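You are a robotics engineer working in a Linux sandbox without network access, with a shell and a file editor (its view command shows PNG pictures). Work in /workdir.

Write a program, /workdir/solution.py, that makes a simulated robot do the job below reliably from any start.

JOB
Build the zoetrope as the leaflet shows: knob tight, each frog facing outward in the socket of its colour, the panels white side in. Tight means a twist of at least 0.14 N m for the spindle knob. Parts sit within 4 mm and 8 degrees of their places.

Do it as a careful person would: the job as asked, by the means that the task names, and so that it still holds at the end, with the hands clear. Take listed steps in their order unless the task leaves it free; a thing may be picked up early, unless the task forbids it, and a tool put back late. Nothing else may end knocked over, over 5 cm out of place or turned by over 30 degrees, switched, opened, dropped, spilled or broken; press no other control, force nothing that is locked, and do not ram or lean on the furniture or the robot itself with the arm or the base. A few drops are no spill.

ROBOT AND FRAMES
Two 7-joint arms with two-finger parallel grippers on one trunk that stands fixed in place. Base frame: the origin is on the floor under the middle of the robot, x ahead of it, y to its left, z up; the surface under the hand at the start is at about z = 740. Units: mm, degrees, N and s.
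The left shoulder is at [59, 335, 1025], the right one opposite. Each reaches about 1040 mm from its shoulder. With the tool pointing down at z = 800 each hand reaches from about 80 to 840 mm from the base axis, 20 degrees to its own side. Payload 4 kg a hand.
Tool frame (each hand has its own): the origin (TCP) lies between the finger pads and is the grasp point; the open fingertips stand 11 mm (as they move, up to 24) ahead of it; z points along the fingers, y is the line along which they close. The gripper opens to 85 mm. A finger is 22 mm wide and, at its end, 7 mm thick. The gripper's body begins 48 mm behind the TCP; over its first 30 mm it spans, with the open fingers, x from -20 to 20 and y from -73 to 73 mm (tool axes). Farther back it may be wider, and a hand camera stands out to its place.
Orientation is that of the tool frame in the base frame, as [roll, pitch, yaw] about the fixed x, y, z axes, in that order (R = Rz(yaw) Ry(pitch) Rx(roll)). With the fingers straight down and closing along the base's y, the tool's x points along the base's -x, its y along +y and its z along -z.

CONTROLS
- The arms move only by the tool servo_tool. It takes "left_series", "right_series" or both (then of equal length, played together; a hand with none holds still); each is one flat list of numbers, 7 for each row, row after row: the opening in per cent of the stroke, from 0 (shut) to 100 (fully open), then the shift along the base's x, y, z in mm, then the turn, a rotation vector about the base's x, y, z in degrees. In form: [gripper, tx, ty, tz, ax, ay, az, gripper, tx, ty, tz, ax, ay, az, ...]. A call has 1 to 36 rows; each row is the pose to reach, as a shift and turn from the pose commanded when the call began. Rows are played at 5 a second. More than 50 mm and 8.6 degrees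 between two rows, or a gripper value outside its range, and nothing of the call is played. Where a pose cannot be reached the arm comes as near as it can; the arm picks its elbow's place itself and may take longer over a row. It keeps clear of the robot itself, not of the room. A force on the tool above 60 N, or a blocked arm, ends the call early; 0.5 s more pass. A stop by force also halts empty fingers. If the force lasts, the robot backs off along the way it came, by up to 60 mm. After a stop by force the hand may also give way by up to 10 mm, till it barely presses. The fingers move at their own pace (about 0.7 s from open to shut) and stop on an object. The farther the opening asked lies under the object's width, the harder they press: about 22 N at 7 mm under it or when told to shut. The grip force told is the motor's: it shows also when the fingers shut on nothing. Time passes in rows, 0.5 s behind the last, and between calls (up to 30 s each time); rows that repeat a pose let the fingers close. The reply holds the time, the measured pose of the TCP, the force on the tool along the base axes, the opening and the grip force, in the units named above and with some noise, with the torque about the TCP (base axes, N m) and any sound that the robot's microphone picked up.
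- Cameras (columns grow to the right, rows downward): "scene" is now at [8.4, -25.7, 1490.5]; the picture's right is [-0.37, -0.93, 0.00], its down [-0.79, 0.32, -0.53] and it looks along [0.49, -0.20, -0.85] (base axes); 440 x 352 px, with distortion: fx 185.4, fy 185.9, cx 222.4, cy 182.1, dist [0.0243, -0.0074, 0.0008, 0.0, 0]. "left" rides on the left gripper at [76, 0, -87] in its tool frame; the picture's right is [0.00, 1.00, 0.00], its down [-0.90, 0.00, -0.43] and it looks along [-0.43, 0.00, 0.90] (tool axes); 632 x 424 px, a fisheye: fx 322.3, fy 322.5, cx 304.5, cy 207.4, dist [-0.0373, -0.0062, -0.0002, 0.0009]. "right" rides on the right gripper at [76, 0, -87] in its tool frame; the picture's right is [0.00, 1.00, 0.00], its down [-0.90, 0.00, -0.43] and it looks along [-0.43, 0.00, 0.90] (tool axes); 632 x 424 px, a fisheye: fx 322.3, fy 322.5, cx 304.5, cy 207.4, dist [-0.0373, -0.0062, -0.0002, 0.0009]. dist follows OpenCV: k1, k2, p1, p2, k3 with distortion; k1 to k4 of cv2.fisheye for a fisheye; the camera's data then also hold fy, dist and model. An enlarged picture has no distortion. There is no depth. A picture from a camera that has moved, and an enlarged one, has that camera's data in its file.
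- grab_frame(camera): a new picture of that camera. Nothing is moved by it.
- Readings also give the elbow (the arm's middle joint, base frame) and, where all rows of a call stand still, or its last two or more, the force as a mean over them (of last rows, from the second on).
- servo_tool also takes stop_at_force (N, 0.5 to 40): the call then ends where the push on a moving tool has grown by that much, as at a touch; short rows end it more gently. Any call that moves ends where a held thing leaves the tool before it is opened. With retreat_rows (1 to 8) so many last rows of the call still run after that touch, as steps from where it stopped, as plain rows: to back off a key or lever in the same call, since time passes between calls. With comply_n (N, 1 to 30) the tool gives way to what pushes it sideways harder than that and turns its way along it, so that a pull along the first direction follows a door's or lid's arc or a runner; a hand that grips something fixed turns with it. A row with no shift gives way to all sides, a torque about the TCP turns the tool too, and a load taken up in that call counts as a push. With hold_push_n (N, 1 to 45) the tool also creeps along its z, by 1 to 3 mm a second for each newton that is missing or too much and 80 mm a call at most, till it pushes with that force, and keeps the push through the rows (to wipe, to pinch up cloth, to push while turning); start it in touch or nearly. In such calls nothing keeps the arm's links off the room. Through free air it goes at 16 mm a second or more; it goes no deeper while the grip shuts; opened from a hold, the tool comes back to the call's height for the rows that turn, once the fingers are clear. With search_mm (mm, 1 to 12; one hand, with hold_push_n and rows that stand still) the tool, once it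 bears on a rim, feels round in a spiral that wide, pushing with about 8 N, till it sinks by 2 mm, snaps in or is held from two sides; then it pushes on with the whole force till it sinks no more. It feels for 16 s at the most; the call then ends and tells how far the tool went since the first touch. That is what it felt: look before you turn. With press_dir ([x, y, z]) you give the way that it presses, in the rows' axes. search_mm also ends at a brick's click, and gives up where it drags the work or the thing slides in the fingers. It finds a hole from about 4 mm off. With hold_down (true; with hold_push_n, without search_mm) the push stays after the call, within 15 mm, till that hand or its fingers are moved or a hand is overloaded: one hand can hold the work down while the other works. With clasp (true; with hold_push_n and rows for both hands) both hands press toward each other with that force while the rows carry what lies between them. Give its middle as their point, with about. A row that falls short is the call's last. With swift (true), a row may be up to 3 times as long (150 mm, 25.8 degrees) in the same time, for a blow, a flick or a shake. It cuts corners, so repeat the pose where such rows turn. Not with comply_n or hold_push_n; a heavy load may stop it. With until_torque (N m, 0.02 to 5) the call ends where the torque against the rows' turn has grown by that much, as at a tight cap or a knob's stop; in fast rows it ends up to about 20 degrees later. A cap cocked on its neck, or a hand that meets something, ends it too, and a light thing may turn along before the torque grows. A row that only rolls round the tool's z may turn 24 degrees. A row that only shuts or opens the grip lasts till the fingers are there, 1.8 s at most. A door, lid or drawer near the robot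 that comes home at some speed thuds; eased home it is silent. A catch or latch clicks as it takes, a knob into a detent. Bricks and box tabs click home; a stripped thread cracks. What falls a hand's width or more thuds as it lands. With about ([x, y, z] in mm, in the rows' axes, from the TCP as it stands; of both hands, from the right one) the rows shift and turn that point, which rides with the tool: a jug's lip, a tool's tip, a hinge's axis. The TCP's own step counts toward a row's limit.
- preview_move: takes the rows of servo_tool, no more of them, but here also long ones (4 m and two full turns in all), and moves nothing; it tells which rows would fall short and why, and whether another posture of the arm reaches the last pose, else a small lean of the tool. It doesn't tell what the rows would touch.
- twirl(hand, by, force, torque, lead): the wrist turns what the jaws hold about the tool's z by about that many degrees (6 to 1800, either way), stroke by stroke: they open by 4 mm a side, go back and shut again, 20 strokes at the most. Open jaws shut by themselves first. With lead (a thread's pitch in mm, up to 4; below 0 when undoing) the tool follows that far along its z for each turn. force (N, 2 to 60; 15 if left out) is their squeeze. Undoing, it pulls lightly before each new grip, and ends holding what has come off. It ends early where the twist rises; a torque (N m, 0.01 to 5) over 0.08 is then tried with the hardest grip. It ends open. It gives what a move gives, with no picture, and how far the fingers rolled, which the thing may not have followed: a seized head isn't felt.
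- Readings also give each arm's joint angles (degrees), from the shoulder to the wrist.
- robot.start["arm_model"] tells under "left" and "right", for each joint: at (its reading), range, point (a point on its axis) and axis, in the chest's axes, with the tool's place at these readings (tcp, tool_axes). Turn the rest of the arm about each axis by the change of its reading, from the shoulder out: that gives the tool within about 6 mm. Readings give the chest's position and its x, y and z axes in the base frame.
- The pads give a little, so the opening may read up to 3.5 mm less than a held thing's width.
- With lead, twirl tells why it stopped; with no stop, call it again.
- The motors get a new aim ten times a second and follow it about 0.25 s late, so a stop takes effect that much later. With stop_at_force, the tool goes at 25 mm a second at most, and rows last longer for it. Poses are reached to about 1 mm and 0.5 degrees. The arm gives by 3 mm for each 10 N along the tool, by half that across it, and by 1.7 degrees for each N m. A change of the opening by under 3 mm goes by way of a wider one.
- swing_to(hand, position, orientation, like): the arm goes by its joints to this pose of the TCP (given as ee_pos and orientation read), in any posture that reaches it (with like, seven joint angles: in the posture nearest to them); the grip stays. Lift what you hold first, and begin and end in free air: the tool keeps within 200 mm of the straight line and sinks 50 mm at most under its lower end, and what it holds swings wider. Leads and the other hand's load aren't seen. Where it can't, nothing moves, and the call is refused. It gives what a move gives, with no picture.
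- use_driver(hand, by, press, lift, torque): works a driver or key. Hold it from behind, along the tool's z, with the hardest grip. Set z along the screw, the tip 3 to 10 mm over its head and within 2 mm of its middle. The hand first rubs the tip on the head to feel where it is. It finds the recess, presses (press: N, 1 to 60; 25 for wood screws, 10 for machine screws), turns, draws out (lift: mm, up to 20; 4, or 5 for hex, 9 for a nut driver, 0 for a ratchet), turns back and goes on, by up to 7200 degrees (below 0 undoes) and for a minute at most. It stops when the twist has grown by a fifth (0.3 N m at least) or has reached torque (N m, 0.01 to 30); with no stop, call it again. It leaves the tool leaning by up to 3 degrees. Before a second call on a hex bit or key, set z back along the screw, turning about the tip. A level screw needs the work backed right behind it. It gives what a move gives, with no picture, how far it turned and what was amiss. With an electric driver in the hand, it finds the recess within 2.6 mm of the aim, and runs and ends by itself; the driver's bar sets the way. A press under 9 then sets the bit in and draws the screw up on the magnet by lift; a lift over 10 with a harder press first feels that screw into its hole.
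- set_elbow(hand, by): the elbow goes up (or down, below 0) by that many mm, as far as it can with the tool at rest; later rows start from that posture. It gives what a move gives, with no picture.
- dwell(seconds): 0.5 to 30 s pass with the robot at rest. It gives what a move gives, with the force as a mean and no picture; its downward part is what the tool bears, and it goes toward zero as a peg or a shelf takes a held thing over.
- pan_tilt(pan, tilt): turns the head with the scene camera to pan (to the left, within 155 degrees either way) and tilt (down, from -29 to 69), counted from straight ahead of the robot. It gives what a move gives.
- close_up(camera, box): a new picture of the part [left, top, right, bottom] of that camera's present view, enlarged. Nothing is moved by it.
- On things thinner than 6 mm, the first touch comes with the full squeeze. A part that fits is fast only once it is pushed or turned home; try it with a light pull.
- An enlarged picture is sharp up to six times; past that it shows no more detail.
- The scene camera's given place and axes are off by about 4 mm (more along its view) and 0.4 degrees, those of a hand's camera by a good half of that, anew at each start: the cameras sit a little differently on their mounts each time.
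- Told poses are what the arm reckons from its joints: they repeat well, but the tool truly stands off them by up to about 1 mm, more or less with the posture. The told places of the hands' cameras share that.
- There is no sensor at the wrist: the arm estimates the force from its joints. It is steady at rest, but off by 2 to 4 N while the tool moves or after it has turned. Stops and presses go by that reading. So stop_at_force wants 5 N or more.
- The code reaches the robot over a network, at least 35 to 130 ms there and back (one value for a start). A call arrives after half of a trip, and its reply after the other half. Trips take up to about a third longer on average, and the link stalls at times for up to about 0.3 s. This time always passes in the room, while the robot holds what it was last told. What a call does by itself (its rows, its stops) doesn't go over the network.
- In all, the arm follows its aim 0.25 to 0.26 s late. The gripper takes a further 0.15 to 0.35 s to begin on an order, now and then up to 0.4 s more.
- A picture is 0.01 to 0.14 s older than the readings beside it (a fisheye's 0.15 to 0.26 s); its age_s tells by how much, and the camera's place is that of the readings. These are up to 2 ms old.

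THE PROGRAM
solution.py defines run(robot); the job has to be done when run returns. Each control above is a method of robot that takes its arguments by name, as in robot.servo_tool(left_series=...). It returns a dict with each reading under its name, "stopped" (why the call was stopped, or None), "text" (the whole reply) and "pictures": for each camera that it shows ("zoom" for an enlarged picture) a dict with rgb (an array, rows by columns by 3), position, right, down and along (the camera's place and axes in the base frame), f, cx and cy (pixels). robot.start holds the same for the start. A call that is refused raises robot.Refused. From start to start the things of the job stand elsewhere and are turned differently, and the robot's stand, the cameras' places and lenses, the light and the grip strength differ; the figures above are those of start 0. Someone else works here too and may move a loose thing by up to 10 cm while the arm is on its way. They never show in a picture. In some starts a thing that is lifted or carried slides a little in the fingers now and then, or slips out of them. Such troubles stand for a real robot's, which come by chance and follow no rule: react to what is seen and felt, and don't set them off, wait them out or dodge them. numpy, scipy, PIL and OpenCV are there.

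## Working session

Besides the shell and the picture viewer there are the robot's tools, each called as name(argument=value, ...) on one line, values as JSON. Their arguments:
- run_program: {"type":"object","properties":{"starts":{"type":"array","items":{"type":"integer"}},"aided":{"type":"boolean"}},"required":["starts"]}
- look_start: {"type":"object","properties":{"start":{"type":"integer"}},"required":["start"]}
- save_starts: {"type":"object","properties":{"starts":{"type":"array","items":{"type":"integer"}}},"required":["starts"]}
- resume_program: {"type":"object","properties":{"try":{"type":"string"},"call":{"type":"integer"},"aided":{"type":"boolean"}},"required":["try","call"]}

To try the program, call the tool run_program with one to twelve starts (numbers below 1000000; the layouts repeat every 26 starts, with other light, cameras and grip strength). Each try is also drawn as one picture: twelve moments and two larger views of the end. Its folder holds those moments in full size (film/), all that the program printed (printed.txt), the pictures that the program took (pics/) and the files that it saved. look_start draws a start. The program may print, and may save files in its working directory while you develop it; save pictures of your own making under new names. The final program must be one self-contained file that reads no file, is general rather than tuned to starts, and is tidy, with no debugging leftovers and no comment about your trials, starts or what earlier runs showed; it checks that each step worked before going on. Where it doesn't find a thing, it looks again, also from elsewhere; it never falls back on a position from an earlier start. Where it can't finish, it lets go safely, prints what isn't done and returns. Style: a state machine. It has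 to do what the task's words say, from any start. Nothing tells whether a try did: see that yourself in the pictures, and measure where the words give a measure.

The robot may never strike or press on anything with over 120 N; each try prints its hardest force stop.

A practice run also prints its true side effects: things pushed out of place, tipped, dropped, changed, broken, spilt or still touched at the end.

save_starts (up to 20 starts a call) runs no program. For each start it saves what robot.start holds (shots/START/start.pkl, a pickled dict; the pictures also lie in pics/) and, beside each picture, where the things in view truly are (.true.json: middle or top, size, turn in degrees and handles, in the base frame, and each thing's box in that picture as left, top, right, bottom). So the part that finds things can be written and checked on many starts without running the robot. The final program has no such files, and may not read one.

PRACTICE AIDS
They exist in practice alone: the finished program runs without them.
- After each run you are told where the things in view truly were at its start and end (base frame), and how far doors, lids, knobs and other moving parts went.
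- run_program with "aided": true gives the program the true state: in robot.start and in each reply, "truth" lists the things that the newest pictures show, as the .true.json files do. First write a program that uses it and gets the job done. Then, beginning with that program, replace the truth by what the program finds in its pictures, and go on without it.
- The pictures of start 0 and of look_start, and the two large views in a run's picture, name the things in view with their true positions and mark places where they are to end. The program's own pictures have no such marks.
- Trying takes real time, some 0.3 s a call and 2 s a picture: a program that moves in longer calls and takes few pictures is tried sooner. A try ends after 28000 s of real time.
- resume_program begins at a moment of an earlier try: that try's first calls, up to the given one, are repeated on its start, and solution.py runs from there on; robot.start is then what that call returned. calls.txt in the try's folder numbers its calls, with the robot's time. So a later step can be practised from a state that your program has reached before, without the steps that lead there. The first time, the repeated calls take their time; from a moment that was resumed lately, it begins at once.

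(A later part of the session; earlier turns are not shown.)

```bash
cd /workdir; cat src/60_machine*
```

```text
# --------------------------------------------------------------------------
# The state machine
# --------------------------------------------------------------------------

TIGHT = 0.14        # N m that the knob must take.
PATIENCE = 12       # Setbacks after which a part is given up.
SLACK = 4.0         # A part that bears on something within so much of its seat's bottom is taken to be in.
MISREADINGS = (ValueError, IndexError, ArithmeticError, cv2.error)


class State(Enum):
    PREPARE = auto()
    SURVEY = auto()
    CHOOSE = auto()
    SEARCH = auto()
    LOCATE = auto()
    PLAN = auto()
    SPIN = auto()
    PICK = auto()
    SET_ASIDE = auto()
    OFFER = auto()
    TAKE_OVER = auto()
    CARRY = auto()
    INSERT = auto()
    TIGHTEN = auto()
    RELEASE = auto()
    INSPECT = auto()
    RECOVER = auto()
    FINISH = auto()
    DONE = auto()


AFTER_PICK = {Way.DIRECT: State.CARRY, Way.HANDED: State.OFFER, Way.ASIDE: State.SET_ASIDE}


class Builder:
    """Each state is the method of its name; it returns the next state, or raises a Setback."""

    def __init__(self, robot):
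        self.rig, self.scene = Rig(robot), Scene()
        self.planner = Planner(self.rig, self.scene)
        self.arms = list(self.rig.arms.values())
        self.arm = self.rig.arms["right"]
        self.part = None            # The part that is worked on,
        self.aside = False          # whether it is only to be moved out of the way,
        self.plans = []             # the ways to do so, the chosen one first,
        self.held = None            # and its pose in the tool frame while self.arm holds it.
        self.surveyed, self.inspected = False, True
        self.setbacks = 0

    def run(self):
        state = State.PREPARE
        while state is not State.DONE:
            state = self.step(state)
        missing = [part.name for part in self.scene.parts if not part.fitted]
        print(f"Not done: {', '.join(missing)}." if missing else "The zoetrope is built.")

    def step(self, state):
        try:
            return getattr(self, state.name.lower())()
        except (Setback, self.rig.robot.Refused) + MISREADINGS as trouble:
            print(f"{state.name.lower()}: {trouble}")
            return {State.RECOVER: State.CHOOSE, State.FINISH: State.DONE}.get(state, State.RECOVER)

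    # Moves and looks that several states share.

    def load(self, arm):
        """The part that an arm holds and its pose in the tool frame, if any."""
        return (self.part, self.held) if self.held and arm is self.arm else ()

    def go(self, arm, courses, again=True):
        """Takes an arm to the start of the first course of poses that it can follow; returns that course's number."""
        for number, course in enumerate(courses):
            rows = self.planner.route(arm, course[0], *self.load(arm))
            if rows and arm.can_follow(rows, course[1:]):
                arm.follow(rows)
                return number
        if arm.parked or not courses or not again:
            raise NoWay(f"the {arm.side} arm finds no way")
        self.park(arm)
        return self.go(arm, courses, again=False)

    def park(self, arm):
        if not arm.parked:
            arm.follow(self.planner.route(arm, arm.park, *self.load(arm)) or arm.way_home())
        if arm.drift > 45:
            arm.swing(arm.park)

    def use(self, arm):
        """Makes room for an arm."""
        self.park(self.rig.other(arm))
        if arm.drift > 90:
            self.park(arm)

    def overview(self):
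        """The table from the head camera, drawn as if seen from above at a pixel per mm."""
        for arm in self.arms:
            self.park(arm)
        tiles = [self.rig.head.zoom(block((x - 185, x + 185), (y - 185, y + 185), [TABLE]))
                 for x in (320, 680) for y in (-670, -320, 30, 380)]
        x, y, z = tiles[0].pose.p
        return redrawn(tiles, -EY, -UP, z - TABLE, (620 - y, 950 - x), (1470, 820))

    def look_twice(self, arm, thing, point, distance, radii):
        """Two pictures of a point from a hand camera, showing so much around it."""
        self.use(arm)
        pairs = self.planner.viewpoints(arm, thing, point, distance)
        second = pairs[self.go(arm, pairs)][1]
        views = [arm.camera.zoom(ball(point, radii[0]))]
        arm.move(second)
        return views + [arm.camera.zoom(ball(point, radii[1]))]

    def nearest_arm(self, point):
        return min(self.arms, key=lambda arm: abs(norm((point - arm.shoulder)[:2]) - 430) + 80 * arm.parked)

    def look_at_platter(self, arm):
        platter = self.scene.platter
        view = arm.camera.zoom(platter.pose(platter.clouds[0]))
        load = self.part.clouds if self.load(arm) else []
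        self.scene.measure_platter([view], [(arm.pose @ self.held)(cloud) for cloud in load])

    def look_at_part(self, arm, expected, how):
        """Measures the part near an expected pose; tells whether it is there."""
        part = self.part
        view = arm.camera.zoom(ball(expected(part.middle), part.size + 8))
        axes = fingers_down(arm.pose.yaw) if arm.pose.tilt > STEEP else arm.pose.R
        pose, merit = self.scene.remeasure([view], part, expected, axes, how)
        part.pose = pose if merit > 0.75 * part.sure else expected
        return merit > 0.75 * part.sure

    def look_at_load(self):
        """Measures how the part sits in the hand; tells whether it was made out."""
        arm, part = self.arm, self.part
        if not self.holding():
            raise Setback(f"the {part.name} is no longer in the hand")
        seen = self.look_at_part(arm, arm.pose @ self.held, BY_THE_HIPS if isinstance(part, Frog) else IN_HAND)
        self.held = arm.pose.inv() @ part.pose
        return seen

    def holding(self):
        return self.held is not None and self.arm.width > self.arm.opening + 1.5

    def take(self, arm, grasp, how):
        """From the standoff: looks at the part once more, closes in and grips. Returns its pose in the tool frame."""
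        part, place = self.part, self.part.place
        if not self.look_at_part(arm, part.pose, how) or norm(part.place - place) > 6:
            raise Setback(f"the {part.name} is not where it was")
        tool = part.pose @ grasp.tool
        part.fumbles += (grasp,)
        arm.move(backed(tool, 0.7 * STANDOFF), 8)
        if arm.feel(backed(tool, 5), 8, 4.0):
            raise Setback(f"the fingers met something on the way to the {part.name}")
        if arm.feel(backed(tool, -grasp.probe), 8):
            arm.move(backed(arm.pose, max(1.5, tip_ahead(grasp.width) - tip_ahead(grasp.opening) - 0.7)))
        arm.grip(max(0.0, grasp.width - grasp.leeway - 3.5))
        if abs(arm.width - grasp.width) > grasp.leeway:
            raise Setback(f"the fingers shut to {arm.width:.0f} mm, which is not the {part.name}")
        part.fumbles, off = (), arm.pose.inv() @ tool
        return Pose(turn(turn_vector(off.R) * EY), off.p * (1, 0, 1)) @ grasp.tool.inv()

    def let_go(self, arm, distance=STANDOFF):
        if arm.opening < arm.width - 1:
            arm.grip(arm.width + PLAY)
        arm.move(backed(arm.pose, distance), 10)

    def over_seat(self, height):
        """The tool pose that holds the part so high above the point where it enters its seat."""
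        seat = self.planner.seat_for(self.arm, self.part, self.plans[0].station, self.held.inv())
        return seat.shifted(UP * (self.part.travel + height)) @ self.held.inv()

    # The states.

    def prepare(self):
        """Parks the arms, and corrects each hand camera by how it sees its own fingers."""
        for arm in self.arms:
            if arm.width < STROKE - 1:
                arm.grip(STROKE)
            fits = [mount_error(arm.camera.frame(), arm.pose, arm.width)]
            if not arm.parked:
                arm.follow(arm.way_home())
            self.park(arm)
            fits.append(mount_error(arm.camera.frame(), arm.pose, arm.width))
            good = [np.r_[fit.pose.p, turn_vector(fit.pose.R)] for fit in fits if fit.merit > 0.8]
            if not good:
                arm.move(Pose(arm.pose.R, (420, 250 * arm.sign, 1090)))
                raise Setback(f"the {arm.side} camera does not show the fingers clearly")
            arm.camera.error = Pose().nudged(np.mean(good, 0))
            arm.camera.balance(arm.camera.frame(), arm.pose(pad_points(arm.width)))
        self.rig.call("pan_tilt", pan=-12, tilt=57)
        self.rig.head.frame()
        return State.SURVEY

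    def survey(self):
        """Finds everything with the head camera, then measures the foot and the rack from close by."""
        scene, head = self.scene, self.rig.head
        front = head.zoom(ball((700, -130, 900), 370))
        scene.spot_fixture(front, scene.leaflet, (480, 900), (-450, 200), np.arange(-20, 21, 2.5))
        head.balance(front, scene.leaflet.pose(Leaflet.CLOUD), Leaflet.PAPER)
        top = self.overview()
        scene.spot_fixture(top, scene.foot, (230, 750), (-450, 200), [0])
        scene.spot_fixture(top, scene.rack, (300, 700), (40, 480), np.arange(-10, 11, 2))
        scene.fill_rack()
        rough = scene.foot.pose
        self.measure_foot(self.rig.arms["right"])
        shift = (scene.foot.pose.p - rough.p) * (1, 1, 0)
        head.error = head.error.shifted(shift @ head.lens.told.R)
        for seen in (top, scene.leaflet, scene.rack):
            seen.pose = seen.pose.shifted(shift)
        scene.platter.pose, _ = scene.spot(top, scene.platter)
        if not scene.platter.pose:
            raise Setback("the platter was not found")
        scene.spot_board(top)
        scene.refresh(top)
        views = self.look_twice(self.rig.arms["left"], scene.rack, scene.rack.pose((30, 0, 110)), 230, (190, 190))
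        scene.rack.pose, _ = fit_pose(views, scene.rack.edges, scene.rack.pose, (8, 5, 3, 1.5), LEVEL)
        scene.fill_rack()
        for view in views:
            scene.refresh(view)
        self.surveyed = True
        return State.CHOOSE

    def measure_foot(self, arm):
        """Measures the foot from close by; returns a view of all that the platter will cover."""
        foot = self.scene.foot
        views = self.look_twice(arm, foot, foot.pose(UP * Foot.COLLAR), 250, (175, 100))
        x, y, _ = foot.pose.p
        rough, _ = find_fixture(views[0], foot, (x - 120, x + 120), (y - 120, y + 120), [0])
        pose, merit = fit_pose(views, foot.edges, rough, (3, 1.5, 0.8), (0, 0, 0.3, 30, 30, 30))
        if merit < 0.35:
            raise Setback("the foot was not found")
        foot.pose = pose
        return views[0]

    def choose(self):
        """Picks the next part, in the leaflet's order."""
        scene, planner = self.scene, self.planner
        if not self.surveyed or self.setbacks > 8 * PATIENCE:
            return State.PREPARE if self.setbacks < 3 else State.FINISH
        if self.held:
            return State.RECOVER
        waiting = []
        for stage in scene.stages:
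            waiting = [part for part in stage if not part.fitted and part.setbacks < PATIENCE]
            if waiting or (len(stage) == 1 and not stage[0].fitted):
                break
        self.part = None
        if not self.inspected and waiting in ([], scene.panels):
            return State.INSPECT
        if not waiting:
            return State.FINISH
        blocking = self.blocking()
        self.aside, waiting = bool(blocking), blocking or waiting
        seen = [part for part in waiting if part.pose]
        if not seen:
            self.part = waiting[0]
            return State.SEARCH
        best = {part: (planner.plans(part, self.aside) or [Plan(90, self.nearest_arm(part.place), None)])[0]
                for part in seen}
        self.part = min(seen, key=lambda part: self.turn_of(part, best[part]))
        self.arm = best[self.part].arm
        return State.LOCATE

    def blocking(self):
        return [part for part in self.planner.blocking() if part.setbacks < PATIENCE]

    def turn_of(self, part, plan):
        """Sorts parts: first those that others would wall in, then those that are low, easy and far from the edge."""
        urgency = 150 * self.scene.near_platter(part) + 60 * (isinstance(part, Panel) and not part.stands)
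        rank = plan.cost + part.middle[2] + 15 * (part.setbacks // 3) - urgency
        return round(rank / 2), -self.scene.from_edge(part.place)

    def search(self):
        """Looks for a lost part with the head camera, then with the hands from all over the table."""
        scene, part = self.scene, self.part
        top = self.overview()
        scene.refresh(top, part)
        fit = scene.spot(top, part)
        stops = [scene.foot.pose(UP * 110), *scene.rack.pose(block((-60, 160), (-230, -20, -600), [110]))]
        for point in stops:
            if fit.merit < 0.7:
                with contextlib.suppress(Setback):
                    views = self.look_twice(self.nearest_arm(point), None, point, 200, (160, 160))
                    fits = [scene.stray_panel(views, part)] if isinstance(part, Panel) else []
                    fit = best_fit([fit] + fits + [scene.spot(view, part) for view in views])
        if fit.merit < part.sure / 3:
            part.setbacks += 2
            raise Setback(f"the {part.name} is nowhere to be seen")
        part.pose, part.merit = fit
        return State.CHOOSE

    def locate(self):
        """Measures the part from two sides with the hand that is to take it; it may turn out to be home."""
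        scene, part = self.scene, self.part
        if part is scene.platter and not self.aside:
            scene.refresh(self.measure_foot(self.arm))
            if self.blocking():
                return State.CHOOSE
        views = self.look_twice(self.arm, part, part.place, 200 + part.size / 2, (part.size / 2 + 115, part.size + 15))
        scene.refresh(views[0], part)
        if scene.near_platter(part):
            self.look_at_platter(self.arm)
            nearest = min(scene.stations(part), key=lambda station: norm(scene.seat(part, station).p - part.place))
            if part is not scene.knob and scene.check_seat(views, part, nearest):
                return State.CHOOSE
        fit = scene.measure(views, part)
        if fit.merit < part.sure or norm(fit.pose(part.middle) - part.place) > 25:
            part.misses += (part.place,)
            pose, part.merit = best_fit([scene.weighed(part, fit), scene.spot(views[0], part)])
            part.pose = pose if part.merit > part.sure / 2 else None
            raise Setback(f"the {part.name} is not where it was")
        (part.pose, part.merit), part.misses = fit, ()
        if part is scene.platter and scene.is_home(part, None):
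            part.fitted = True
            return State.CHOOSE
        return State.PLAN

    def plan(self):
        """Decides how to take the part."""
        self.plans = self.planner.plans(self.part, self.aside)
        if not self.plans:
            self.part.barred = ()
            raise Setback(f"there is no way to take the {self.part.name}")
        return State.SPIN if self.plans[0].spin else State.PICK

    def spin(self):
        """Turns the platter by its hub, so that the seat comes into reach."""
        platter, angle = self.scene.platter, self.plans[0].spin
        free = [self.rig.other(self.arm)] if self.held else [self.arm, self.rig.other(self.arm)]
        arm = next((arm for arm in free if self.planner.hub_turns(arm, angle)), free[0])
        tools, half = self.planner.hub_turns(arm, angle), Pose(turn(-UP * angle / 2))
        self.use(arm)
        arm.opening = Platter.HUB_GRASP.opening
        tool = tools[self.go(arm, [[backed(tool, 80), tool, tool @ half, tool @ half @ half] for tool in tools])]
        on_hub = platter.pose.inv() @ tool
        self.look_at_platter(arm)
        tool = platter.pose @ on_hub
        arm.move(backed(tool, 60), 10)
        if arm.feel(tool, 8, 4.0):
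            raise Setback("the fingers met something on the way to the hub")
        arm.grip(Platter.HUB_GRASP.width - 4)
        arm.follow(arm.leg(tool, tool @ half) + arm.leg(tool @ half, tool @ half @ half))
        self.let_go(arm, 80)
        self.scene.place_platter(platter.pose @ Pose(turn(UP * angle)))
        self.look_at_platter(arm)
        self.part.setbacks += 0.5
        return State.CARRY if self.held else State.PLAN

    def pick(self):
        """Takes the part from where it stands or lies."""
        part, plans = self.part, [plan for plan in self.plans if not plan.spin]
        self.arm = arm = plans[0].arm
        own = one_per_grasp([plan for plan in plans if plan.arm is arm], 8)
        self.use(arm)
        tools = [part.pose @ plan.grasp.tool for plan in own]
        try:
            self.plans = [own[self.go(arm, [[backed(tool, STANDOFF), tool] for tool in tools])]]
        except NoWay:
            part.barred += (arm,)
            return State.PLAN
        arm.grip(self.plans[0].grasp.opening)
        self.held, part.barred = self.take(arm, self.plans[0].grasp, AT_REST), ()
        if part is self.scene.knob and self.scene.platter.fitted and self.scene.on_spindle(part):
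            return State.TIGHTEN
        if arm.feel(arm.pose.shifted(UP * 20), 20, 4.0):
            self.held = None if self.holding() else self.held
            raise Setback(f"the {part.name} does not come free")
        return AFTER_PICK[self.plans[0].way]

    def set_aside(self):
        """Puts the part down where it is not in the way and can be taken anew."""
        arm, part = self.arm, self.part
        self.use(arm)
        part.pose = arm.pose @ self.held
        spots = self.planner.free_spots(arm, part, self.held)
        tools = [spot @ self.held.inv() for spot in spots]
        spot = spots[self.go(arm, [[tool.shifted(UP * 40), tool] for tool in tools])]
        if spot.tilt < 10:
            self.look_at_load()
        tool = spot @ self.held.inv()
        arm.move(tool.shifted(UP * 30), 8)
        arm.feel(tool.shifted(-UP * 6), 6, 1.5)
        part.pose, self.held = arm.pose @ self.held, None
        part.setbacks += 0.5
        self.let_go(arm)
        return State.CHOOSE

    def offer(self):
        """Holds the part out to the other hand, which looks how it is held."""
        giver, part = self.arm, self.part
        taker = self.rig.other(giver)
        self.use(giver)
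        meetings = self.planner.meetings(giver, part, self.held)
        _, grasp = meetings[self.go(giver, [[pose @ self.held.inv()] for pose, _ in meetings])]
        part.pose = giver.pose @ self.held
        taker.opening, views = grasp.opening, []
        for lookout in lookouts(part, part.pose @ grasp.tool):
            if not self.holding():
                raise Setback(f"the {part.name} is no longer in the hand")
            self.go(taker, [[lookout]])
            views.append(taker.camera.zoom(ball(part.place, part.size + 15)))
        pose, merit = fit = self.scene.remeasure(views, part, part.pose, taker.pose.R, OFFERED)
        if isinstance(part, Frog) and merit < 0.85:
            pose, merit = best_fit([fit, find_frog(self.scene.sightings(views, part, part.place))])
        if isinstance(part, Panel):
            pose = right_way_up(views, pose)
        if merit < 0.75 * part.sure or isinstance(part, Panel) and band_contrast(views, pose) < 1.4:
            raise Setback(f"the {part.name} was not made out in the hand")
        part.pose, self.held = pose, giver.pose.inv() @ pose
        if any(np.less(grasp.tool.gap(self.held.inv()), (8, 12)).all() for grasp in part.grasps()):
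            self.plans = [self.plans[0]._replace(way=Way.DIRECT)]
            return State.CARRY
        return State.TAKE_OVER

    def take_over(self):
        """The other hand takes the part that is held out to it."""
        giver, part = self.arm, self.part
        taker = self.rig.other(giver)
        options = [(plan, part.pose @ plan.grasp.tool) for plan in self.planner.takeovers(giver, part, self.held)]
        options = [(plan, tool) for plan, tool in options
                   if taker.room(tool) > 0 and angle_between(tool.R[:, 2], taker.pose.R[:, 2]) < 70]
        plan, _ = options[self.go(taker, [[backed(tool, STANDOFF), tool] for _, tool in options])]
        taker.grip(plan.grasp.opening)
        self.held = self.take(taker, plan.grasp, MEASURED)
        self.arm, self.plans = taker, [plan]
        self.let_go(giver, 2 * STANDOFF)
        return AFTER_PICK[plan.way]

    def carry(self):
        """Brings the part over its seat, and measures both on the way down."""
        arm, part, scene = self.arm, self.part, self.scene
        self.use(arm)
        if part is scene.platter:
            view = self.rig.head.zoom(ball(scene.foot.pose.p, 220))
            if scene.foot_has_moved(view):
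                raise Setback("the foot is not where it was")
            scene.refresh(view)
            if any(other is not part for other in self.blocking()):
                raise Setback("the platter's place is not clear")
        picks = [Plan(0, arm, self.plans[0].grasp._replace(tool=self.held.inv()))]
        plans = self.planner.ways_in(part, picks, 2.0)
        if not plans:
            raise Setback(f"the {arm.side} arm cannot bring the {part.name} to its seat")
        self.plans = plans
        if plans[0].spin:
            return State.SPIN
        seat = scene.seat(part, plans[0].station)
        beside = part.sidestep * seat.R[:, 0]
        above = self.over_seat(CRUISE - seat.p[2] - part.travel).shifted(beside)
        try:
            self.go(arm, [[above, self.over_seat(-part.travel)]])
        except NoWay:
            self.plans = self.planner.after_spin(part, picks, -0.5) or plans
            if not self.plans[0].spin:
                raise
            return State.SPIN
        for height in (14, 6):
            if scene.platter.fitted:
                self.look_at_platter(arm)
            self.look_at_load()
            if part is scene.knob and self.held.tilt < 174:
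                return State.SET_ASIDE
            arm.move(self.over_seat(height).shifted(beside * (height > 10)), 10)
        return State.INSERT

    def insert(self):
        """Lowers the part into its seat. If it catches, it is lifted and tried a little to each side."""
        arm, part = self.arm, self.part
        shift, slack = np.zeros(3), SLACK + part.travel * (part is self.scene.knob)
        for bearing in (0, 180, 90, 270, 0):
            height = self.lower(shift, slack)
            if height < slack:
                return State.TIGHTEN if part is self.scene.knob else State.RELEASE
            arm.feel(arm.pose.shifted(UP * max(3.0, part.travel + 5 - height)), 20)
            shift, slack = level(arm.pose.yaw + bearing) * (1.0 if height < part.travel - 1 else 2.4), slack + 0.6
        raise Setback(f"the {part.name} ended {height:.0f} mm above its seat")

    def lower(self, shift, slack):
        """Lowers the part, in short steps at first, until it bears on something; returns its height over its seat."""
        arm, part = self.arm, self.part
        seat, bottom = self.scene.seat(part, self.plans[0].station), self.over_seat(-part.travel - 13).shifted(shift)
        for height in (3.5, 1.0):
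            arm.feel(self.over_seat(height).shifted(shift), 7)
        heights = [np.inf]
        while len(heights) < 2 or slack < heights[-1] < heights[-2] - 1:
            if not arm.feel(bottom, 7, max(1.0, part.travel / 25)):
                raise Setback(f"the {part.name} found nothing to bear on")
            heights.append((arm.pose @ self.held).p[2] - seat.p[2])
        if heights[-1] > slack or isinstance(part, Frog):
            if not self.look_at_load():
                raise Setback(f"the {part.name} has turned in the fingers")
        part.pose = arm.pose @ self.held
        return part.pose.p[2] - seat.p[2]

    def tighten(self):
        """Screws the knob down until it stops, and measures the twist that it takes."""
        arm, knob = self.arm, self.part
        self.held = None
        for count in range(8):
            reply = self.rig.call("twirl", hand=arm.side, by=720, lead=Knob.LEAD, torque=1.4 * TIGHT)
            arm.opening, seat = arm.width, self.scene.seat(knob, None)
            if arm.width < Knob.TWIST_GRASP.width + 3:
                arm.grip(Knob.TWIST_GRASP.opening)
            arm.move(Pose(fingers_down(arm.pose.yaw), seat(Knob.TWIST_GRASP.tool.p)))
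            rest = knob.pose.p[2] - seat.p[2] - Knob.LEAD * reply["fingers rolled"] / 360
            if not self.look_at_part(arm, seat.shifted(UP * max(0.0, rest)), SEATED):
                raise Setback("the knob is no longer on the spindle")
            if (reply["stopped"] or count > 2) and self.scene.is_home(knob, None) and self.twist(arm) > 1.2 * TIGHT:
                return State.RELEASE
        raise Setback("the knob does not get tight")

    def twist(self, arm):
        """Turns the knob against its stop with the hardest grip; returns the highest torque that it took."""
        opening, loaded = arm.opening, []
        idle = arm.steady_torque(6)
        arm.grip(0)
        while len(loaded) < 16 and max(loaded, default=idle) - idle < 2 * TIGHT:
            arm.play([arm.pose @ Pose(turn(UP * 3.0))] * 2)
            loaded.append(arm.steady_torque(2))
        arm.grip(opening)
        return max(loaded) - (idle + arm.steady_torque(6)) / 2

    def release(self):
        """Lets go, draws back and looks whether the part stayed home."""
        arm, part, scene = self.arm, self.part, self.scene
        self.held, self.inspected = None, False
        self.let_go(arm, STANDOFF + 30 * (part is scene.platter))
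        if isinstance(part, Panel):
            with contextlib.suppress(Setback):
                arm.move(arm.pose.shifted(50 * part.pose.R[:, 0]), 15)
        if part is not scene.platter:
            self.look_at_platter(arm)
        if not scene.check_seat([arm.camera.zoom(ball(part.place, part.size + 8))], part, self.plans[0].station):
            raise Setback(f"the {part.name} is not seen in its seat")
        scene.place_platter(Pose.upright(scene.platter.pose.p, scene.platter.pose.yaw))
        return State.CHOOSE

    def inspect(self):
        """Looks over all that is built in; a part that is not seen in its seat gets a closer look."""
        scene, self.inspected = self.scene, True
        self.arm = self.nearest_arm(scene.platter.place)
        views = self.look_twice(self.arm, scene.platter, scene.platter.pose(UP * 70), 240, (125, 125))
        scene.measure_platter(views, [])
        for part in scene.frogs + scene.panels:
            if part.fitted and not scene.check_seat(views, part, part.station):
                part.setbacks += 1
        return State.CHOOSE

    def recover(self):
        """Gets the hands clear after a setback. A part that is still held is tried again, then put down."""
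        arm, part = self.arm, self.part
        self.setbacks += 1
        if part:
            part.setbacks += 1
        if self.held and not self.holding():
            part.pose, part.merit, self.held = None, 0.0, None
        for free in self.arms:
            if not free.parked and not self.load(free):
                self.let_go(free, STANDOFF * (free.pose.p[2] < CRUISE + 180))
        if not self.held:
            return State.SEARCH if part and not part.pose and part.setbacks < PATIENCE else State.CHOOSE
        if part.setbacks > PATIENCE + 2:
            return State.FINISH
        arm.move(raised(arm.pose, laden(arm.width, part, self.held), CRUISE), 10)
        if part is self.scene.platter or part.setbacks >= PATIENCE or int(part.setbacks) % 4 == 3:
            return State.SET_ASIDE
        return AFTER_PICK[self.plans[0].way]

    def finish(self):
        """Lowers and lets go of whatever is still held, and takes both hands away."""
        if self.holding():
            while not self.arm.feel(self.arm.pose.shifted(-UP * 60), 7, 4.0) and self.arm.pose.p[2] > TABLE + 30:
                pass
            self.held = None
            self.let_go(self.arm)
        for arm in self.arms:
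            self.park(arm)
        return State.DONE


def run(robot):
    Builder(robot).run()
```

```bash
cd /workdir; cat src/50_plan.py src/20_robot.py
```

```text
# --------------------------------------------------------------------------
# Planning: which arm, which grasp, which way
# --------------------------------------------------------------------------

CRUISE = 850.0      # The hand and its load cross the table above this height.
TAKE_OFF = 780.0    # A load is lifted straight up to this height at least.
STANDOFF = 50.0     # A grasp is looked at once more from so far back.
PLAY = 9.0          # The fingers open by so much to let go.
STEEP = 133.0       # Near the table the fingers point down by this much at least, counted from straight up.


class Way(Enum):
    """What follows when a part has been taken."""

    DIRECT = auto()     # It goes to its seat.
    HANDED = auto()     # The other hand looks at it and, if need be, takes it over.
    ASIDE = auto()      # It is put down at a better place.


Plan = namedtuple("Plan", "cost arm grasp way station spin", defaults=(Way.DIRECT, None, 0.0))


def raised(tool, body, height):
    """A tool pose lifted until a body of balls in its frame is above this height."""
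    return tool.shifted(UP * max(0.0, height - (tool(body[:, :3])[:, 2] - body[:, 3]).min()))


def laden(opening, part, held):
    """The balls of a gripper and of the part that it holds at this pose in the tool frame."""
    return np.r_[gripper_body(round(opening)), np.c_[held(part.body[:, :3]), part.body[:, 3]]]


def lookouts(part, tool):
    """The two tool poses from which a part in the other hand is looked at before it is taken at this pose."""
    back = backed(tool, 2 * STANDOFF)
    return [back.shifted(back.R[:, 1] * side * max(50.0, part.size)) for side in (-0.7, 0.7)]


def tightness(gap, room):
    """The cost of a pose that leaves this gap to other things and this room to the arm's limits."""
    return np.inf if gap < 1.0 or room < 0 else max(0.0, 8 - gap) + max(0.0, 10 - room) / 3


def cheapest(plans, count=None):
    return sorted((plan for plan in plans if plan[0] < np.inf), key=lambda plan: plan[0])[:count]


def one_per_grasp(plans, count):
    return cheapest({id(plan.grasp): plan for plan in reversed(plans)}.values(), count)


class Planner:
    def __init__(self, rig, scene):
        self.rig, self.scene = rig, scene

    def route(self, arm, goal, part=None, held=None):
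        """Rows that take an arm up, across and down to a pose, clear of everything; None if there is no way.

        A load goes slowly, no higher than it must, and away from the table's edge.
        """
        other, start = self.rig.other(arm), arm.pose
        solids = np.r_[self.scene.solids(part), moved(other.pose, gripper_solids(other.width))]
        body = laden(arm.width, part, held) if part else gripper_body(round(max(arm.width, arm.opening)))
        pace, lowest, slope = (0.75 * PACE, TAKE_OFF, 0.5 * PACE) if part else (PACE, CRUISE, 0.0)
        first, last = raised(start, body, lowest), raised(goal, body, CRUISE)

        def least_height(row, pose):
            return next((height for height in np.arange(min(CRUISE, lowest + slope * row), CRUISE + 190, 20)
                         if clearance(solids, body, raised(pose, body, height), 15) > 14), None)

        def by_way_of(detour):
            across = [first] + arm.leg(first, last, pace / (1 + abs(detour) / 200), arm.joints[6])
            bulge = np.sin(np.pi * np.r_[0, eased(len(across) - 1)]) * detour * min(1.0, len(across) / 19)
            across = [pose.shifted(EX * by) for pose, by in zip(across, bulge)]
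            heights = list(itertools.takewhile(bool, itertools.starmap(least_height, enumerate(across))))
            if len(heights) < len(across):
                return None
            apart = np.maximum(0, abs(np.subtract.outer(range(len(across)), range(len(across)))) - 1)
            rows = [raised(pose, body, height) for pose, height in zip(across, (heights - slope * apart).max(1))]
            if arm.room(*rows, winding=False) < -1 or any(clearance(solids, body, pose, 15) < 12 for pose in rows):
                return None
            up, down = arm.leg(start, rows[0], PACE / 2), arm.leg(rows[-1], goal, PACE / 2)
            return up * int(start.gap(rows[0])[0] > 0) + rows[1:] + down * int(rows[-1].gap(goal)[0] > 0.01)

        def risk(rows):
            places = [(pose @ held)(part.middle) for pose in rows]
            return sum((place[2] - TABLE) * (1 + max(0.0, 170 - self.scene.from_edge(place)) / 20) for place in places)

        ways = filter(None, map(by_way_of, (0, 65, 130, -130) if part else (0, -130, 130)))
        return min(ways, key=risk, default=None) if part else next(ways, None)

    def viewpoints(self, arm, thing, point, distance):
        """Pairs of tool poses, best first, that show a point of a thing from two sides.

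        A panel is looked at from both its sides if it stands, else face on.
        """
        solids, screens, found = self.scene.solids(), self.scene.solids(thing), []
        face = thing.pose.R[:, 0] if isinstance(thing, Panel) else np.zeros(3)
        on_edge = isinstance(thing, Panel) and thing.stands
        for yaw, (pitch, aside), farther in itertools.product(
                arm.pose.yaw + np.arange(0, 360, 30), ((0, 0), (0, 14), (-15, 0), (-30, 10)), (0, 50)):
            axes = fingers_down(yaw, pitch)
            look = axes @ turn(-EY * aside) @ UP
            middle = Pose(axes, point - axes @ LENS - (distance + farther) * look)
            pair = [middle.shifted(side * (level(heading(face)) if on_edge else axes[:, 1])) for side in (-42, 42)]
            room = arm.room(*pair)
            if room > 0:
                gap = min(clearance(solids, gripper_body(STROKE), pose) for pose in pair)
                sight = np.concatenate([np.linspace(point, pose(LENS), 28)[3:] for pose in pair])
                hidden = max(0.0, 22 - distances(screens, sight).min()) ** 2 / 12 - 16 * abs(face @ look) * (not on_edge)
                cost = arm.pose.gap(middle)[1] / 40 + (aside - 2 * pitch + farther / 2) / 10 + hidden / 2
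                found.append((tightness(gap - 16, room) + cost, sorted(pair, key=lambda pose: arm.pose.gap(pose)[0])))
        return [pair for _, pair in cheapest(found, 12)]

    def picks(self, part, grasps, count=12, more_solids=()):
        """The best ways to take a part where it is."""
        others = self.scene.solids(part)
        solids = np.array([*others, *more_solids])
        covered = clearance(others, part.body, part.pose.shifted(UP * 20), 1) < 0
        steep = [(grasp.cost + (180 - tool.tilt) / 15 + 10 * covered + 5 * part.fumbled(grasp), grasp, tool)
                 for grasp in grasps for tool in [part.pose @ grasp.tool] if tool.tilt > STEEP]
        found = []
        for cost, grasp, tool in cheapest(steep):
            if len(found) >= count and cost > found[-1].cost - 4:
                break
            gap = clearance(solids, gripper_body(grasp.opening), tool, 8)
            if gap > 1:
                gap = min([gap, clearance(solids, gripper_body(grasp.width), tool, 8)] + [
                    clearance(solids, gripper_body(grasp.opening), backed(tool, by), 8) for by in (20, STANDOFF)])
                sight = np.linspace(part.place, backed(tool, STANDOFF)(LENS), 30)[5:]
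                cost += max(0.0, 12 - distances(others, sight).min()) / 2
                lifted = raised(tool, laden(grasp.width, part, grasp.tool.inv()), CRUISE + 25)
                stops = tool, backed(tool, STANDOFF), lifted
                found = cheapest(found + [Plan(cost + 2 * arm.parked + tightness(gap, arm.room(*stops)), arm, grasp)
                                          for arm in self.rig.arms.values() if arm not in part.barred], count)
        return found

    def spare_picks(self, part, count=12, more_solids=()):
        return self.picks(part, part.spare_grasps(), count, [*moved(part.pose, part.solids[1:]), *more_solids])

    def seatings(self, part, picks, spin, daring):
        """The ways on from these picks into a seat, if the platter is first spun by this angle.

        daring is how much of the margins of reach and clearance may be used up.
        """
        scene, found = self.scene, []
        axis = Pose(p=scene.foot.pose.p)
        spun = axis @ Pose(turn(UP * spin)) @ axis.inv()
        built = [thing for thing in scene.parts if thing.fitted]
        solids = np.concatenate([scene.solids(part, *built)] + [moved(spun @ it.pose, it.solids) for it in built])
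        for pick, station in itertools.product(picks, scene.stations(part)):
            seat = spun @ self.seat_for(pick.arm, part, station, pick.grasp.tool)
            tool, load = seat @ pick.grasp.tool, laden(pick.grasp.width, part, pick.grasp.tool.inv())
            above = raised(tool, load, CRUISE + (50 if isinstance(part, Panel) else 25))
            room = pick.arm.room(tool, above.shifted(part.sidestep * seat.R[:, 0]))
            if room + daring > 0:
                gap = clearance(solids, gripper_body(pick.grasp.width + PLAY), tool, 8)
                found.append(pick._replace(cost=pick.cost + tightness(gap + daring, room + daring),
                                           station=station, spin=spin))
        return cheapest(found)

    def seat_for(self, arm, part, station, tool):
        """A part's seat; for a round part, turned so that the arm's last joint is far from its limits."""
        seat = self.scene.seat(part, station)
        if station is None:
            wrist = arm.posture(seat @ tool)[0][6]
            seat = seat @ Pose(turn(UP * arm.sign * (wrist - np.clip(wrist, -90, 90))))
        return seat

    def after_spin(self, part, picks, daring):
        """The ways into a seat after the least spin that brings many seats into reach."""
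        def rank(plans):
            spin = plans[0].spin
            return plans[0].cost - 2 * len({plan.station for plan in plans}) + abs(spin) / 60 + (spin > 0)

        spins = [] if self.scene.stations(part) == [None] else np.arange(-180, 180, 22.5)
        options = [self.seatings(part, picks, spin, daring) for spin in spins if spin]
        return [plan._replace(cost=plan.cost + 8) for plan in min(filter(None, options), key=rank, default=[])]

    def ways_in(self, part, picks, daring):
        """The ways into a seat, with a spin only if one is needed."""
        plans = self.seatings(part, picks, 0.0, daring)
        if not picks or (plans and plans[0].cost < picks[0].cost + 14):
            return plans
        return cheapest(plans + self.after_spin(part, picks, daring))

    def plans(self, part, aside):
        """The ways, best first, to take a part and build it in, or only to put it aside."""
        def then(way, cost, picks):
            return [pick._replace(cost=pick.cost + cost, way=way) for pick in picks]

        picks = self.picks(part, part.grasps(), 36)
        if picks and isinstance(part, Panel) and not part.stands:
            return then(Way.HANDED, 30, picks)
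        direct = [] if aside else self.ways_in(part, picks, -0.5)
        if direct or (picks and not isinstance(part, Panel)):
            return direct or then(Way.ASIDE, 30, picks)
        return (then(Way.ASIDE if aside else Way.HANDED, 30, self.spare_picks(part))
                or then(Way.ASIDE, 40, self.picks(part, part.rough_grasps())))

    def hub_turns(self, arm, spin):
        """Tool poses at which an arm can take the platter's hub and spin it, best first."""
        platter, found = self.scene.platter, []
        solids = self.scene.solids(platter, self.scene.knob)
        for yaw in np.arange(0, 360, 11.25):
            tool = platter.pose @ Pose(turn(UP * yaw)) @ Platter.HUB_GRASP.tool
            wrist = arm.posture(tool)[0][6]
            room = min(arm.room(tool, tool.shifted(UP * 100)), (168 - abs(wrist - arm.sign * spin)) / 2)
            gap = clearance(solids, gripper_body(Platter.HUB_GRASP.opening), tool, 8)
            found.append((tightness(gap, room) + abs(wrist - arm.joints[6]) / 90, tool))
        return [tool for _, tool in cheapest(found, 6)]

    def takeovers(self, giver, part, held):
        """The ways to take a part out of the hand that holds it, such that it can then be built in.

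        A panel whose top is not free is taken by its foot, to be handed back.
        """
        fingers, taker = moved(held.inv(), gripper_solids(giver.width + PLAY)), self.rig.other(giver)

        def gap(grasp):
            body, before = gripper_body(grasp.opening), lookouts(part, grasp.tool) + [backed(grasp.tool, STANDOFF)]
            return min(clearance(fingers, body, grasp.tool) + 1, *(clearance(fingers, body, at) - 15 for at in before))

        def free(grasps, way):
            return cheapest([Plan(grasp.cost + tightness(gap(grasp), 10), taker, grasp, way) for grasp in grasps], 40)

        picks = free(part.grasps(), Way.ASIDE if part is self.scene.knob else Way.DIRECT)
        if not picks and isinstance(part, Panel):
            return free(part.from_other_end(part.grasps()), Way.HANDED)
        return one_per_grasp(self.ways_in(part, picks, -0.5) or picks, 10)

    def meetings(self, giver, part, held):
        """Poses of a part, best first, at which the other hand can take it over, each with that hand's grasp."""
        taker, solids = self.rig.other(giver), self.scene.solids(part)
        takeovers, found = self.takeovers(giver, part, held), []
        if not takeovers:
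            return []
        for rise, slant, roll, place in itertools.product((45, 20, 0, 65), (0, 25, -25), range(0, 360, 20),
                                                          block((400, 470, 540), (0, 100, -100), (900, 980))):
            pose = Pose(turn(UP * taker.sign * (90 + slant)) @ turn(EY * (90 - rise)) @ turn(UP * roll), place)
            pose = Panel.upended(pose) if takeovers[0].way is Way.HANDED else pose
            give = pose @ held.inv()
            if give.R[2, 2] < 0.1 and give.R[1, 2] * taker.sign > 0.3:
                room = giver.room(give, backed(give, 2 * STANDOFF))
                over_drum = norm((place - self.scene.foot.pose.p)[:2]) < 190
                risk = 3 * over_drum + place[2] / 60 + max(0.0, 200 - self.scene.from_edge(place)) / 20
                for plan in takeovers if room > 3 else ():
                    take = pose @ plan.grasp.tool
                    both = min(room, taker.room(take, backed(take, 2 * STANDOFF)))
                    found.append((plan.cost + risk + tightness(8, both / 2 - 2) + abs(slant) / 25
                                  + giver.pose.gap(give)[1] / 90, pose, plan.grasp))
        clear = ((pose, grasp) for _, pose, grasp in cheapest(found, 500) if all(
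            clearance(solids, gripper_body(STROKE), backed(pose @ tool, by)) > 25
            for tool in (held.inv(), grasp.tool) for by in (0, 2 * STANDOFF)))
        return list(itertools.islice(clear, 30))

    def blocking(self):
        """The parts that must be found or moved before the platter can go onto the spindle."""
        scene = self.scene
        if scene.platter.fitted or not scene.platter.pose:
            return []
        if norm((scene.platter.place - scene.foot.pose.p)[:2]) < Platter.RADIUS + 50:
            return [scene.platter]
        return [part for part in scene.small_loose_parts() if not part.pose or self.in_the_way(part)]

    def in_the_way(self, part):
        """Whether a loose part would be under the platter, or too near it to be taken, once that is on."""
        drum = moved(self.scene.foot.pose, post(Platter.RADIUS + 4, 0, Foot.COLLAR + Platter.RIM))
        gap = clearance(drum, part.body, part.pose, 60)
        if gap > 50 or gap < 3:
            return gap < 3
        if part.pose.tilt > 20:
            return not self.spare_picks(part, 1, drum)
        return not self.picks(part, part.grasps(), 1, drum)

    def free_spots(self, arm, part, held):
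        """Poses, best first, at which a held part can be put down; upright, if the grasp allows it."""
        if held.tilt > STEEP:
            if isinstance(part, Panel):
                return [part.rack_pose @ station for station in STATIONS[::4]]
            axes = turn(UP * part.pose.yaw)
        else:
            axes = (arm.pose.R if arm.pose.tilt > STEEP else fingers_down(arm.pose.yaw)) @ held.R
        options = (self.spots_for(arm, part, held, Pose(turn(UP * by) @ axes)) for by in (0, 90, -90, 180))
        return next(filter(None, options), [])

    def spots_for(self, arm, part, held, turned):
        """The free spots for a part that is turned like this, if possible near by and in reach of both arms."""
        scene, found = self.scene, []
        solids = scene.solids(part)
        for spot in scene.work_area():
            under = {scene.ground(at, part) for at in spot + arc(0.6 * part.size, 0, 8)[:, 0]}
            if len(under) == 1 and norm(spot - scene.foot.pose.p) > Platter.RADIUS + 30 + min(part.size, 90):
                pose = turned.shifted((spot - turned(part.middle)) * (1, 1, 0) + UP * (max(under) - part.lowest(turned)))
                tool = pose @ held.inv()
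                stops = tool, tool.shifted(UP * 130)
                gap = min(clearance(solids, laden(arm.width + 20, part, held), tool.shifted(UP * 30)) - 21,
                          clearance(solids[solids[:, 11] > max(under)], part.body, pose) - 12)
                other = min(6.0, tightness(8, self.rig.other(arm).room(*stops, winding=False)))
                far = norm(spot - part.place) + 2 * max(0.0, 150 - scene.from_edge(spot))
                found.append((tightness(gap, arm.room(*stops)) + other + far / 60, pose))
        return [pose for _, pose in cheapest(found, 6)]
# --------------------------------------------------------------------------
# The robot: arms, grippers and cameras
# --------------------------------------------------------------------------

SIDES = ("left", "right")
STROKE = 85.0
PACE = 36.0
LENS = np.array([76.0, 0.0, -87.0])


class Setback(Exception):
    """A step did not work; the state machine looks again and repeats it."""


class NoWay(Setback):
    """An arm cannot get to where it is wanted; it has not moved."""


def fingers_down(yaw, pitch=0.0):
    """Tool axes with the camera side at this heading; pitch lowers the camera side."""
    return turn(UP * yaw) @ np.diag([1.0, -1.0, -1.0]) @ turn(-EY * pitch)


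def backed(tool, distance):
    """A tool pose drawn back along the fingers."""
    return tool.shifted(-distance * tool.R[:, 2])


def tip_ahead(width):
    """How far the fingertips stand ahead of the TCP at this opening."""
    return np.sqrt(57.15 ** 2 - (width / 2 - 5) ** 2) - 32.4


def eased(count):
    """Fractions of a move for so many rows, gentle at both ends."""
    t = np.arange(1, count + 1) / count
    return t if count < 4 else t - 0.35 * np.sin(2 * np.pi * t) / (2 * np.pi)


class Camera:
    """One of the three cameras, with the corrections found for its mount and its colour cast."""

    WIDEST = np.array([1.5, 1.0])

    def __init__(self, rig, name):
        self.rig, self.name = rig, name
        self.error, self.cast = Pose(), np.ones(3)
        self.lens = View(rig.robot.start["pictures"][name]) if name in rig.robot.start["pictures"] else self.frame()

    def frame(self):
        self.lens = View(self.rig.robot.grab_frame(camera=self.name)["pictures"][self.name], self.error, self.cast)
        return self.lens

    def balance(self, view, points, colour=(1.0, 1.0, 1.0)):
        """Finds the colour cast from how one of its views shows points of a known colour."""
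        pixels = view.project(points)
        seen = view.sample(pixels[view.shows(pixels)])
        seen = seen[(seen.max(1) < 245) & (seen.min(1) > 25)]
        if len(seen) > 20:
            self.cast = np.clip(self.cast * np.median(seen / seen[:, 1:2], 0) / colour, (0.9, 1, 0.7), (1.35, 1, 1.1))

    def zoom(self, points):
        """A close-up that shows these points, blind where the gripper is."""
        arm, lens = self.rig.arms.get(self.name), self.lens
        if arm:
            lens.told = arm.pose @ arm.mount
        lens.pose = lens.told @ self.error
        ahead = lens.pose.inv()(points)
        flat = np.clip(ahead[:, :2] / np.maximum(ahead[:, 2:], 1.0), -self.WIDEST, self.WIDEST)
        corners = np.sort(lens.project(lens.pose(block(*zip(flat.min(0), flat.max(0)), [1]))), 0)
        box = np.r_[np.clip(corners[1] - 2, 0, lens.size - 20), np.clip(corners[2] + 2, 20, lens.size)]
        box[2:] = np.maximum(box[2:], box[:2] + 20)
        reply = self.rig.robot.close_up(camera=self.name, box=[int(round(b)) for b in box])
        view = View(reply["pictures"]["zoom"], self.error, self.cast)
        return view.without(arm.clouds) if arm else view


class Arm:
    """One arm: its readings, its reach and its moves."""

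    def __init__(self, rig, side):
        self.rig, self.side = rig, side
        self.sign = 1.0 if side == "left" else -1.0
        model = rig.robot.start["arm_model"][side]
        joints = np.array(model["point"])
        self.shoulder = np.r_[joints[0, :2], joints[1, 2]] + rig.reading["chest position"]
        self.upper, self.fore = norm(joints[3] - joints[1]), norm(joints[5] - joints[3])
        self.hand = norm(model["tcp"] - joints[5])
        self.park = Pose(fingers_down(45 * self.sign), (270, 550 * self.sign, 1110))
        self.opening = min(STROKE, self.width)
        self.camera = Camera(rig, side)
        self.mount = self.pose.inv() @ self.camera.lens.told

    def _read(self, name):
        return np.array(self.rig.reading[f"{self.side}_{name}"], float)

    @property
    def pose(self):
        axes = Rotation.from_euler("xyz", self._read("orientation"), degrees=True).as_matrix()
        return Pose(axes, self._read("ee_pos"))

    @property
    def width(self):
        return float(self._read("grip_width"))

    @property
    def joints(self):
        return self._read("joint angles")

    @property
    def clouds(self):
        """The convex pieces of the gripper, without its camera."""
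        return [self.pose(block(*(np.linspace(*span, 5) for span in box[:3]))) for box in jaw_boxes(self.width)]

    def steady_torque(self, count):
        """The torque about the vertical, as the mean of so many readings."""
        return np.mean([self.rig.call("dwell", seconds=0.5)[f"{self.side}_torque"][2] for _ in range(count)])

    # Kinematics, with the elbow straight up and the links' small sideways offsets left out.

    def posture(self, pose):
        """The joint angles for a pose, and how much farther the arm could stretch."""
        wrist = pose.p - self.hand * pose.R[:, 2] - self.shoulder
        upper, fore = self.upper, self.fore
        bend = np.arccos(np.clip((wrist @ wrist - upper ** 2 - fore ** 2) / (2 * upper * fore), -1, 1))
        lean = angle_between(UP, wrist) - heading([upper + fore * np.cos(bend), fore * np.sin(bend)])
        hand = (turn(UP * heading(wrist)) @ turn(EY * (lean + np.degrees(bend)))).T @ pose.R
        joints = [-self.sign * heading(wrist), lean, 0.0, np.degrees(bend), self.sign * heading(hand[:, 2]),
                  angle_between(UP, hand[:, 2]), -self.sign * heading(hand[2])]
        return np.array(joints), upper + fore - norm(wrist)

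    def room(self, *poses, winding=True):
        """How far, in about degrees, the arm stays from its limits at these poses; below 0 they are out of reach."""
        rooms = []
        for pose in poses:
            q, stretch = self.posture(pose)
            rooms += [120 - abs(q[1]), 142 - q[3], (150 - abs(q[4])) / 2, 113 - q[5], q[5] - 12, (stretch - 4) / 2]
            if winding:
                rooms.append((168 - abs(q[6])) / 2)
        return min(rooms)

    def leg(self, start, end, pace=PACE, wrist=None):
        """The rows of a straight move. Given the last joint's angle, it turns the way that keeps it in range."""
        lean = angle_between(start.R[:, 2], end.R[:, 2]) * unit(np.cross(start.R[:, 2], end.R[:, 2]))
        roll = turn_vector((turn(lean) @ start.R).T @ end.R)[2]

        def at(t):
            return Pose(turn(lean * t) @ start.R @ turn(UP * roll * t), start.p + t * (end.p - start.p))

        if wrist is not None:
            for t in np.linspace(0, 1, 9):
                wrist += wrap(self.posture(at(t))[0][6] - wrist)
            if abs(wrist) > 180:
                roll -= 360 * np.sign(wrist) * self.sign
        count = int(np.ceil(max(norm(end.p - start.p) / pace, np.hypot(norm(lean), roll) / 6.2, 1)))
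        return [at(t) for t in eased(count)]

    # Moves.

    def _series(self, rows, origin):
        series, last = [], np.zeros(3)
        for pose in rows:
            short = turn_vector(pose.R @ origin.R.T)
            last = min(short, short - 360 * unit(short), key=lambda vector: norm(vector - last))
            series += [100 * self.opening / STROKE, *(pose.p - origin.p), *last]
        return {f"{self.side}_series": [float(value) for value in series]}

    def way_home(self):
        """Rows that lead up, over everything on the table, to the parking place."""
        x, y, z = self.pose.p
        high = Pose(self.pose.R, (min(x, 430.0), y, max(z, 1080.0)))
        return self.leg(self.pose, high) + self.leg(high, self.park, wrist=self.joints[6])

    def can_follow(self, rows, onward):
        """Asks the robot whether it can go through these rows from where it is, and on through some more poses."""
        some = [rows[int(k)] for k in np.linspace(0, len(rows) - 1, min(len(rows), 24))] + onward
        try:
            reply = self.rig.robot.preview_move(**self._series(some, self.pose))
        except self.rig.robot.Refused:
            return False
        return "fall short" not in reply["text"]

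    def play(self, rows, origin=None, **options):
        """One servo call through these rows; origin is the pose taken as commanded now."""
        return self.rig.call("servo_tool", **self._series(rows, origin or self.pose), **options)

    def follow(self, rows, again=True):
        """Goes through free air and comes to rest at the last row."""
        origin, waiting = self.pose, rows + rows[-1:]
        while waiting:
            batch = list(itertools.takewhile(lambda pose: origin.gap(pose)[1] < 165, waiting[:36]))
            stopped = self.play(batch, origin)["stopped"]
            if stopped:
                raise Setback(f"the {self.side} arm {stopped}")
            origin, waiting = batch[-1], waiting[len(batch):]
        distance, angle = self.pose.gap(origin)
        if distance > 2.5 or angle > 1.5:
            if not again or norm(self._read("contact_force")) > 10:
                raise Setback(f"the {self.side} arm fell short by {distance:.0f} mm and {angle:.0f} degrees")
            self.follow(self.leg(self.pose, origin), again=False)

    def move(self, target, pace=PACE):
        self.follow(self.leg(self.pose, target, pace))

    def feel(self, target, force, step=2.0):
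        """Goes straight toward a pose until it touches something; tells whether it did."""
        return bool(self.play(self.leg(self.pose, target, step)[:36], stop_at_force=force)["stopped"])

    def grip(self, opening):
        self.opening = min(opening, STROKE)
        self.play([self.pose] * 4)

    def swing(self, target):
        """Goes by the joints to a pose, and into the posture that the kinematics above describe."""
        self.rig.call("swing_to", hand=self.side, position=target.p.tolist(), like=self.posture(target)[0].tolist(),
                      orientation=Rotation.from_matrix(target.R).as_euler("xyz", degrees=True).tolist())

    @property
    def drift(self):
        """How far the shoulder or the wrist has slipped toward its mirrored posture."""
        return 180.0 if self.joints[5] < 0 else abs(self.joints[0] - self.posture(self.pose)[0][0])

    @property
    def parked(self):
        return self.pose.gap(self.park)[0] < 10


class Rig:
    """The robot with its latest readings."""

    def __init__(self, robot):
        self.robot = robot
        self.reading = dict(robot.start)
        self.arms = {}
        for side in SIDES:
            self.arms[side] = Arm(self, side)
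        self.head = Camera(self, "scene")

    def call(self, control, **arguments):
        reply = getattr(self.robot, control)(**arguments)
        self.reading.update(reply)
        return reply

    def other(self, arm):
        return self.arms["left" if arm.side == "right" else "right"]
```

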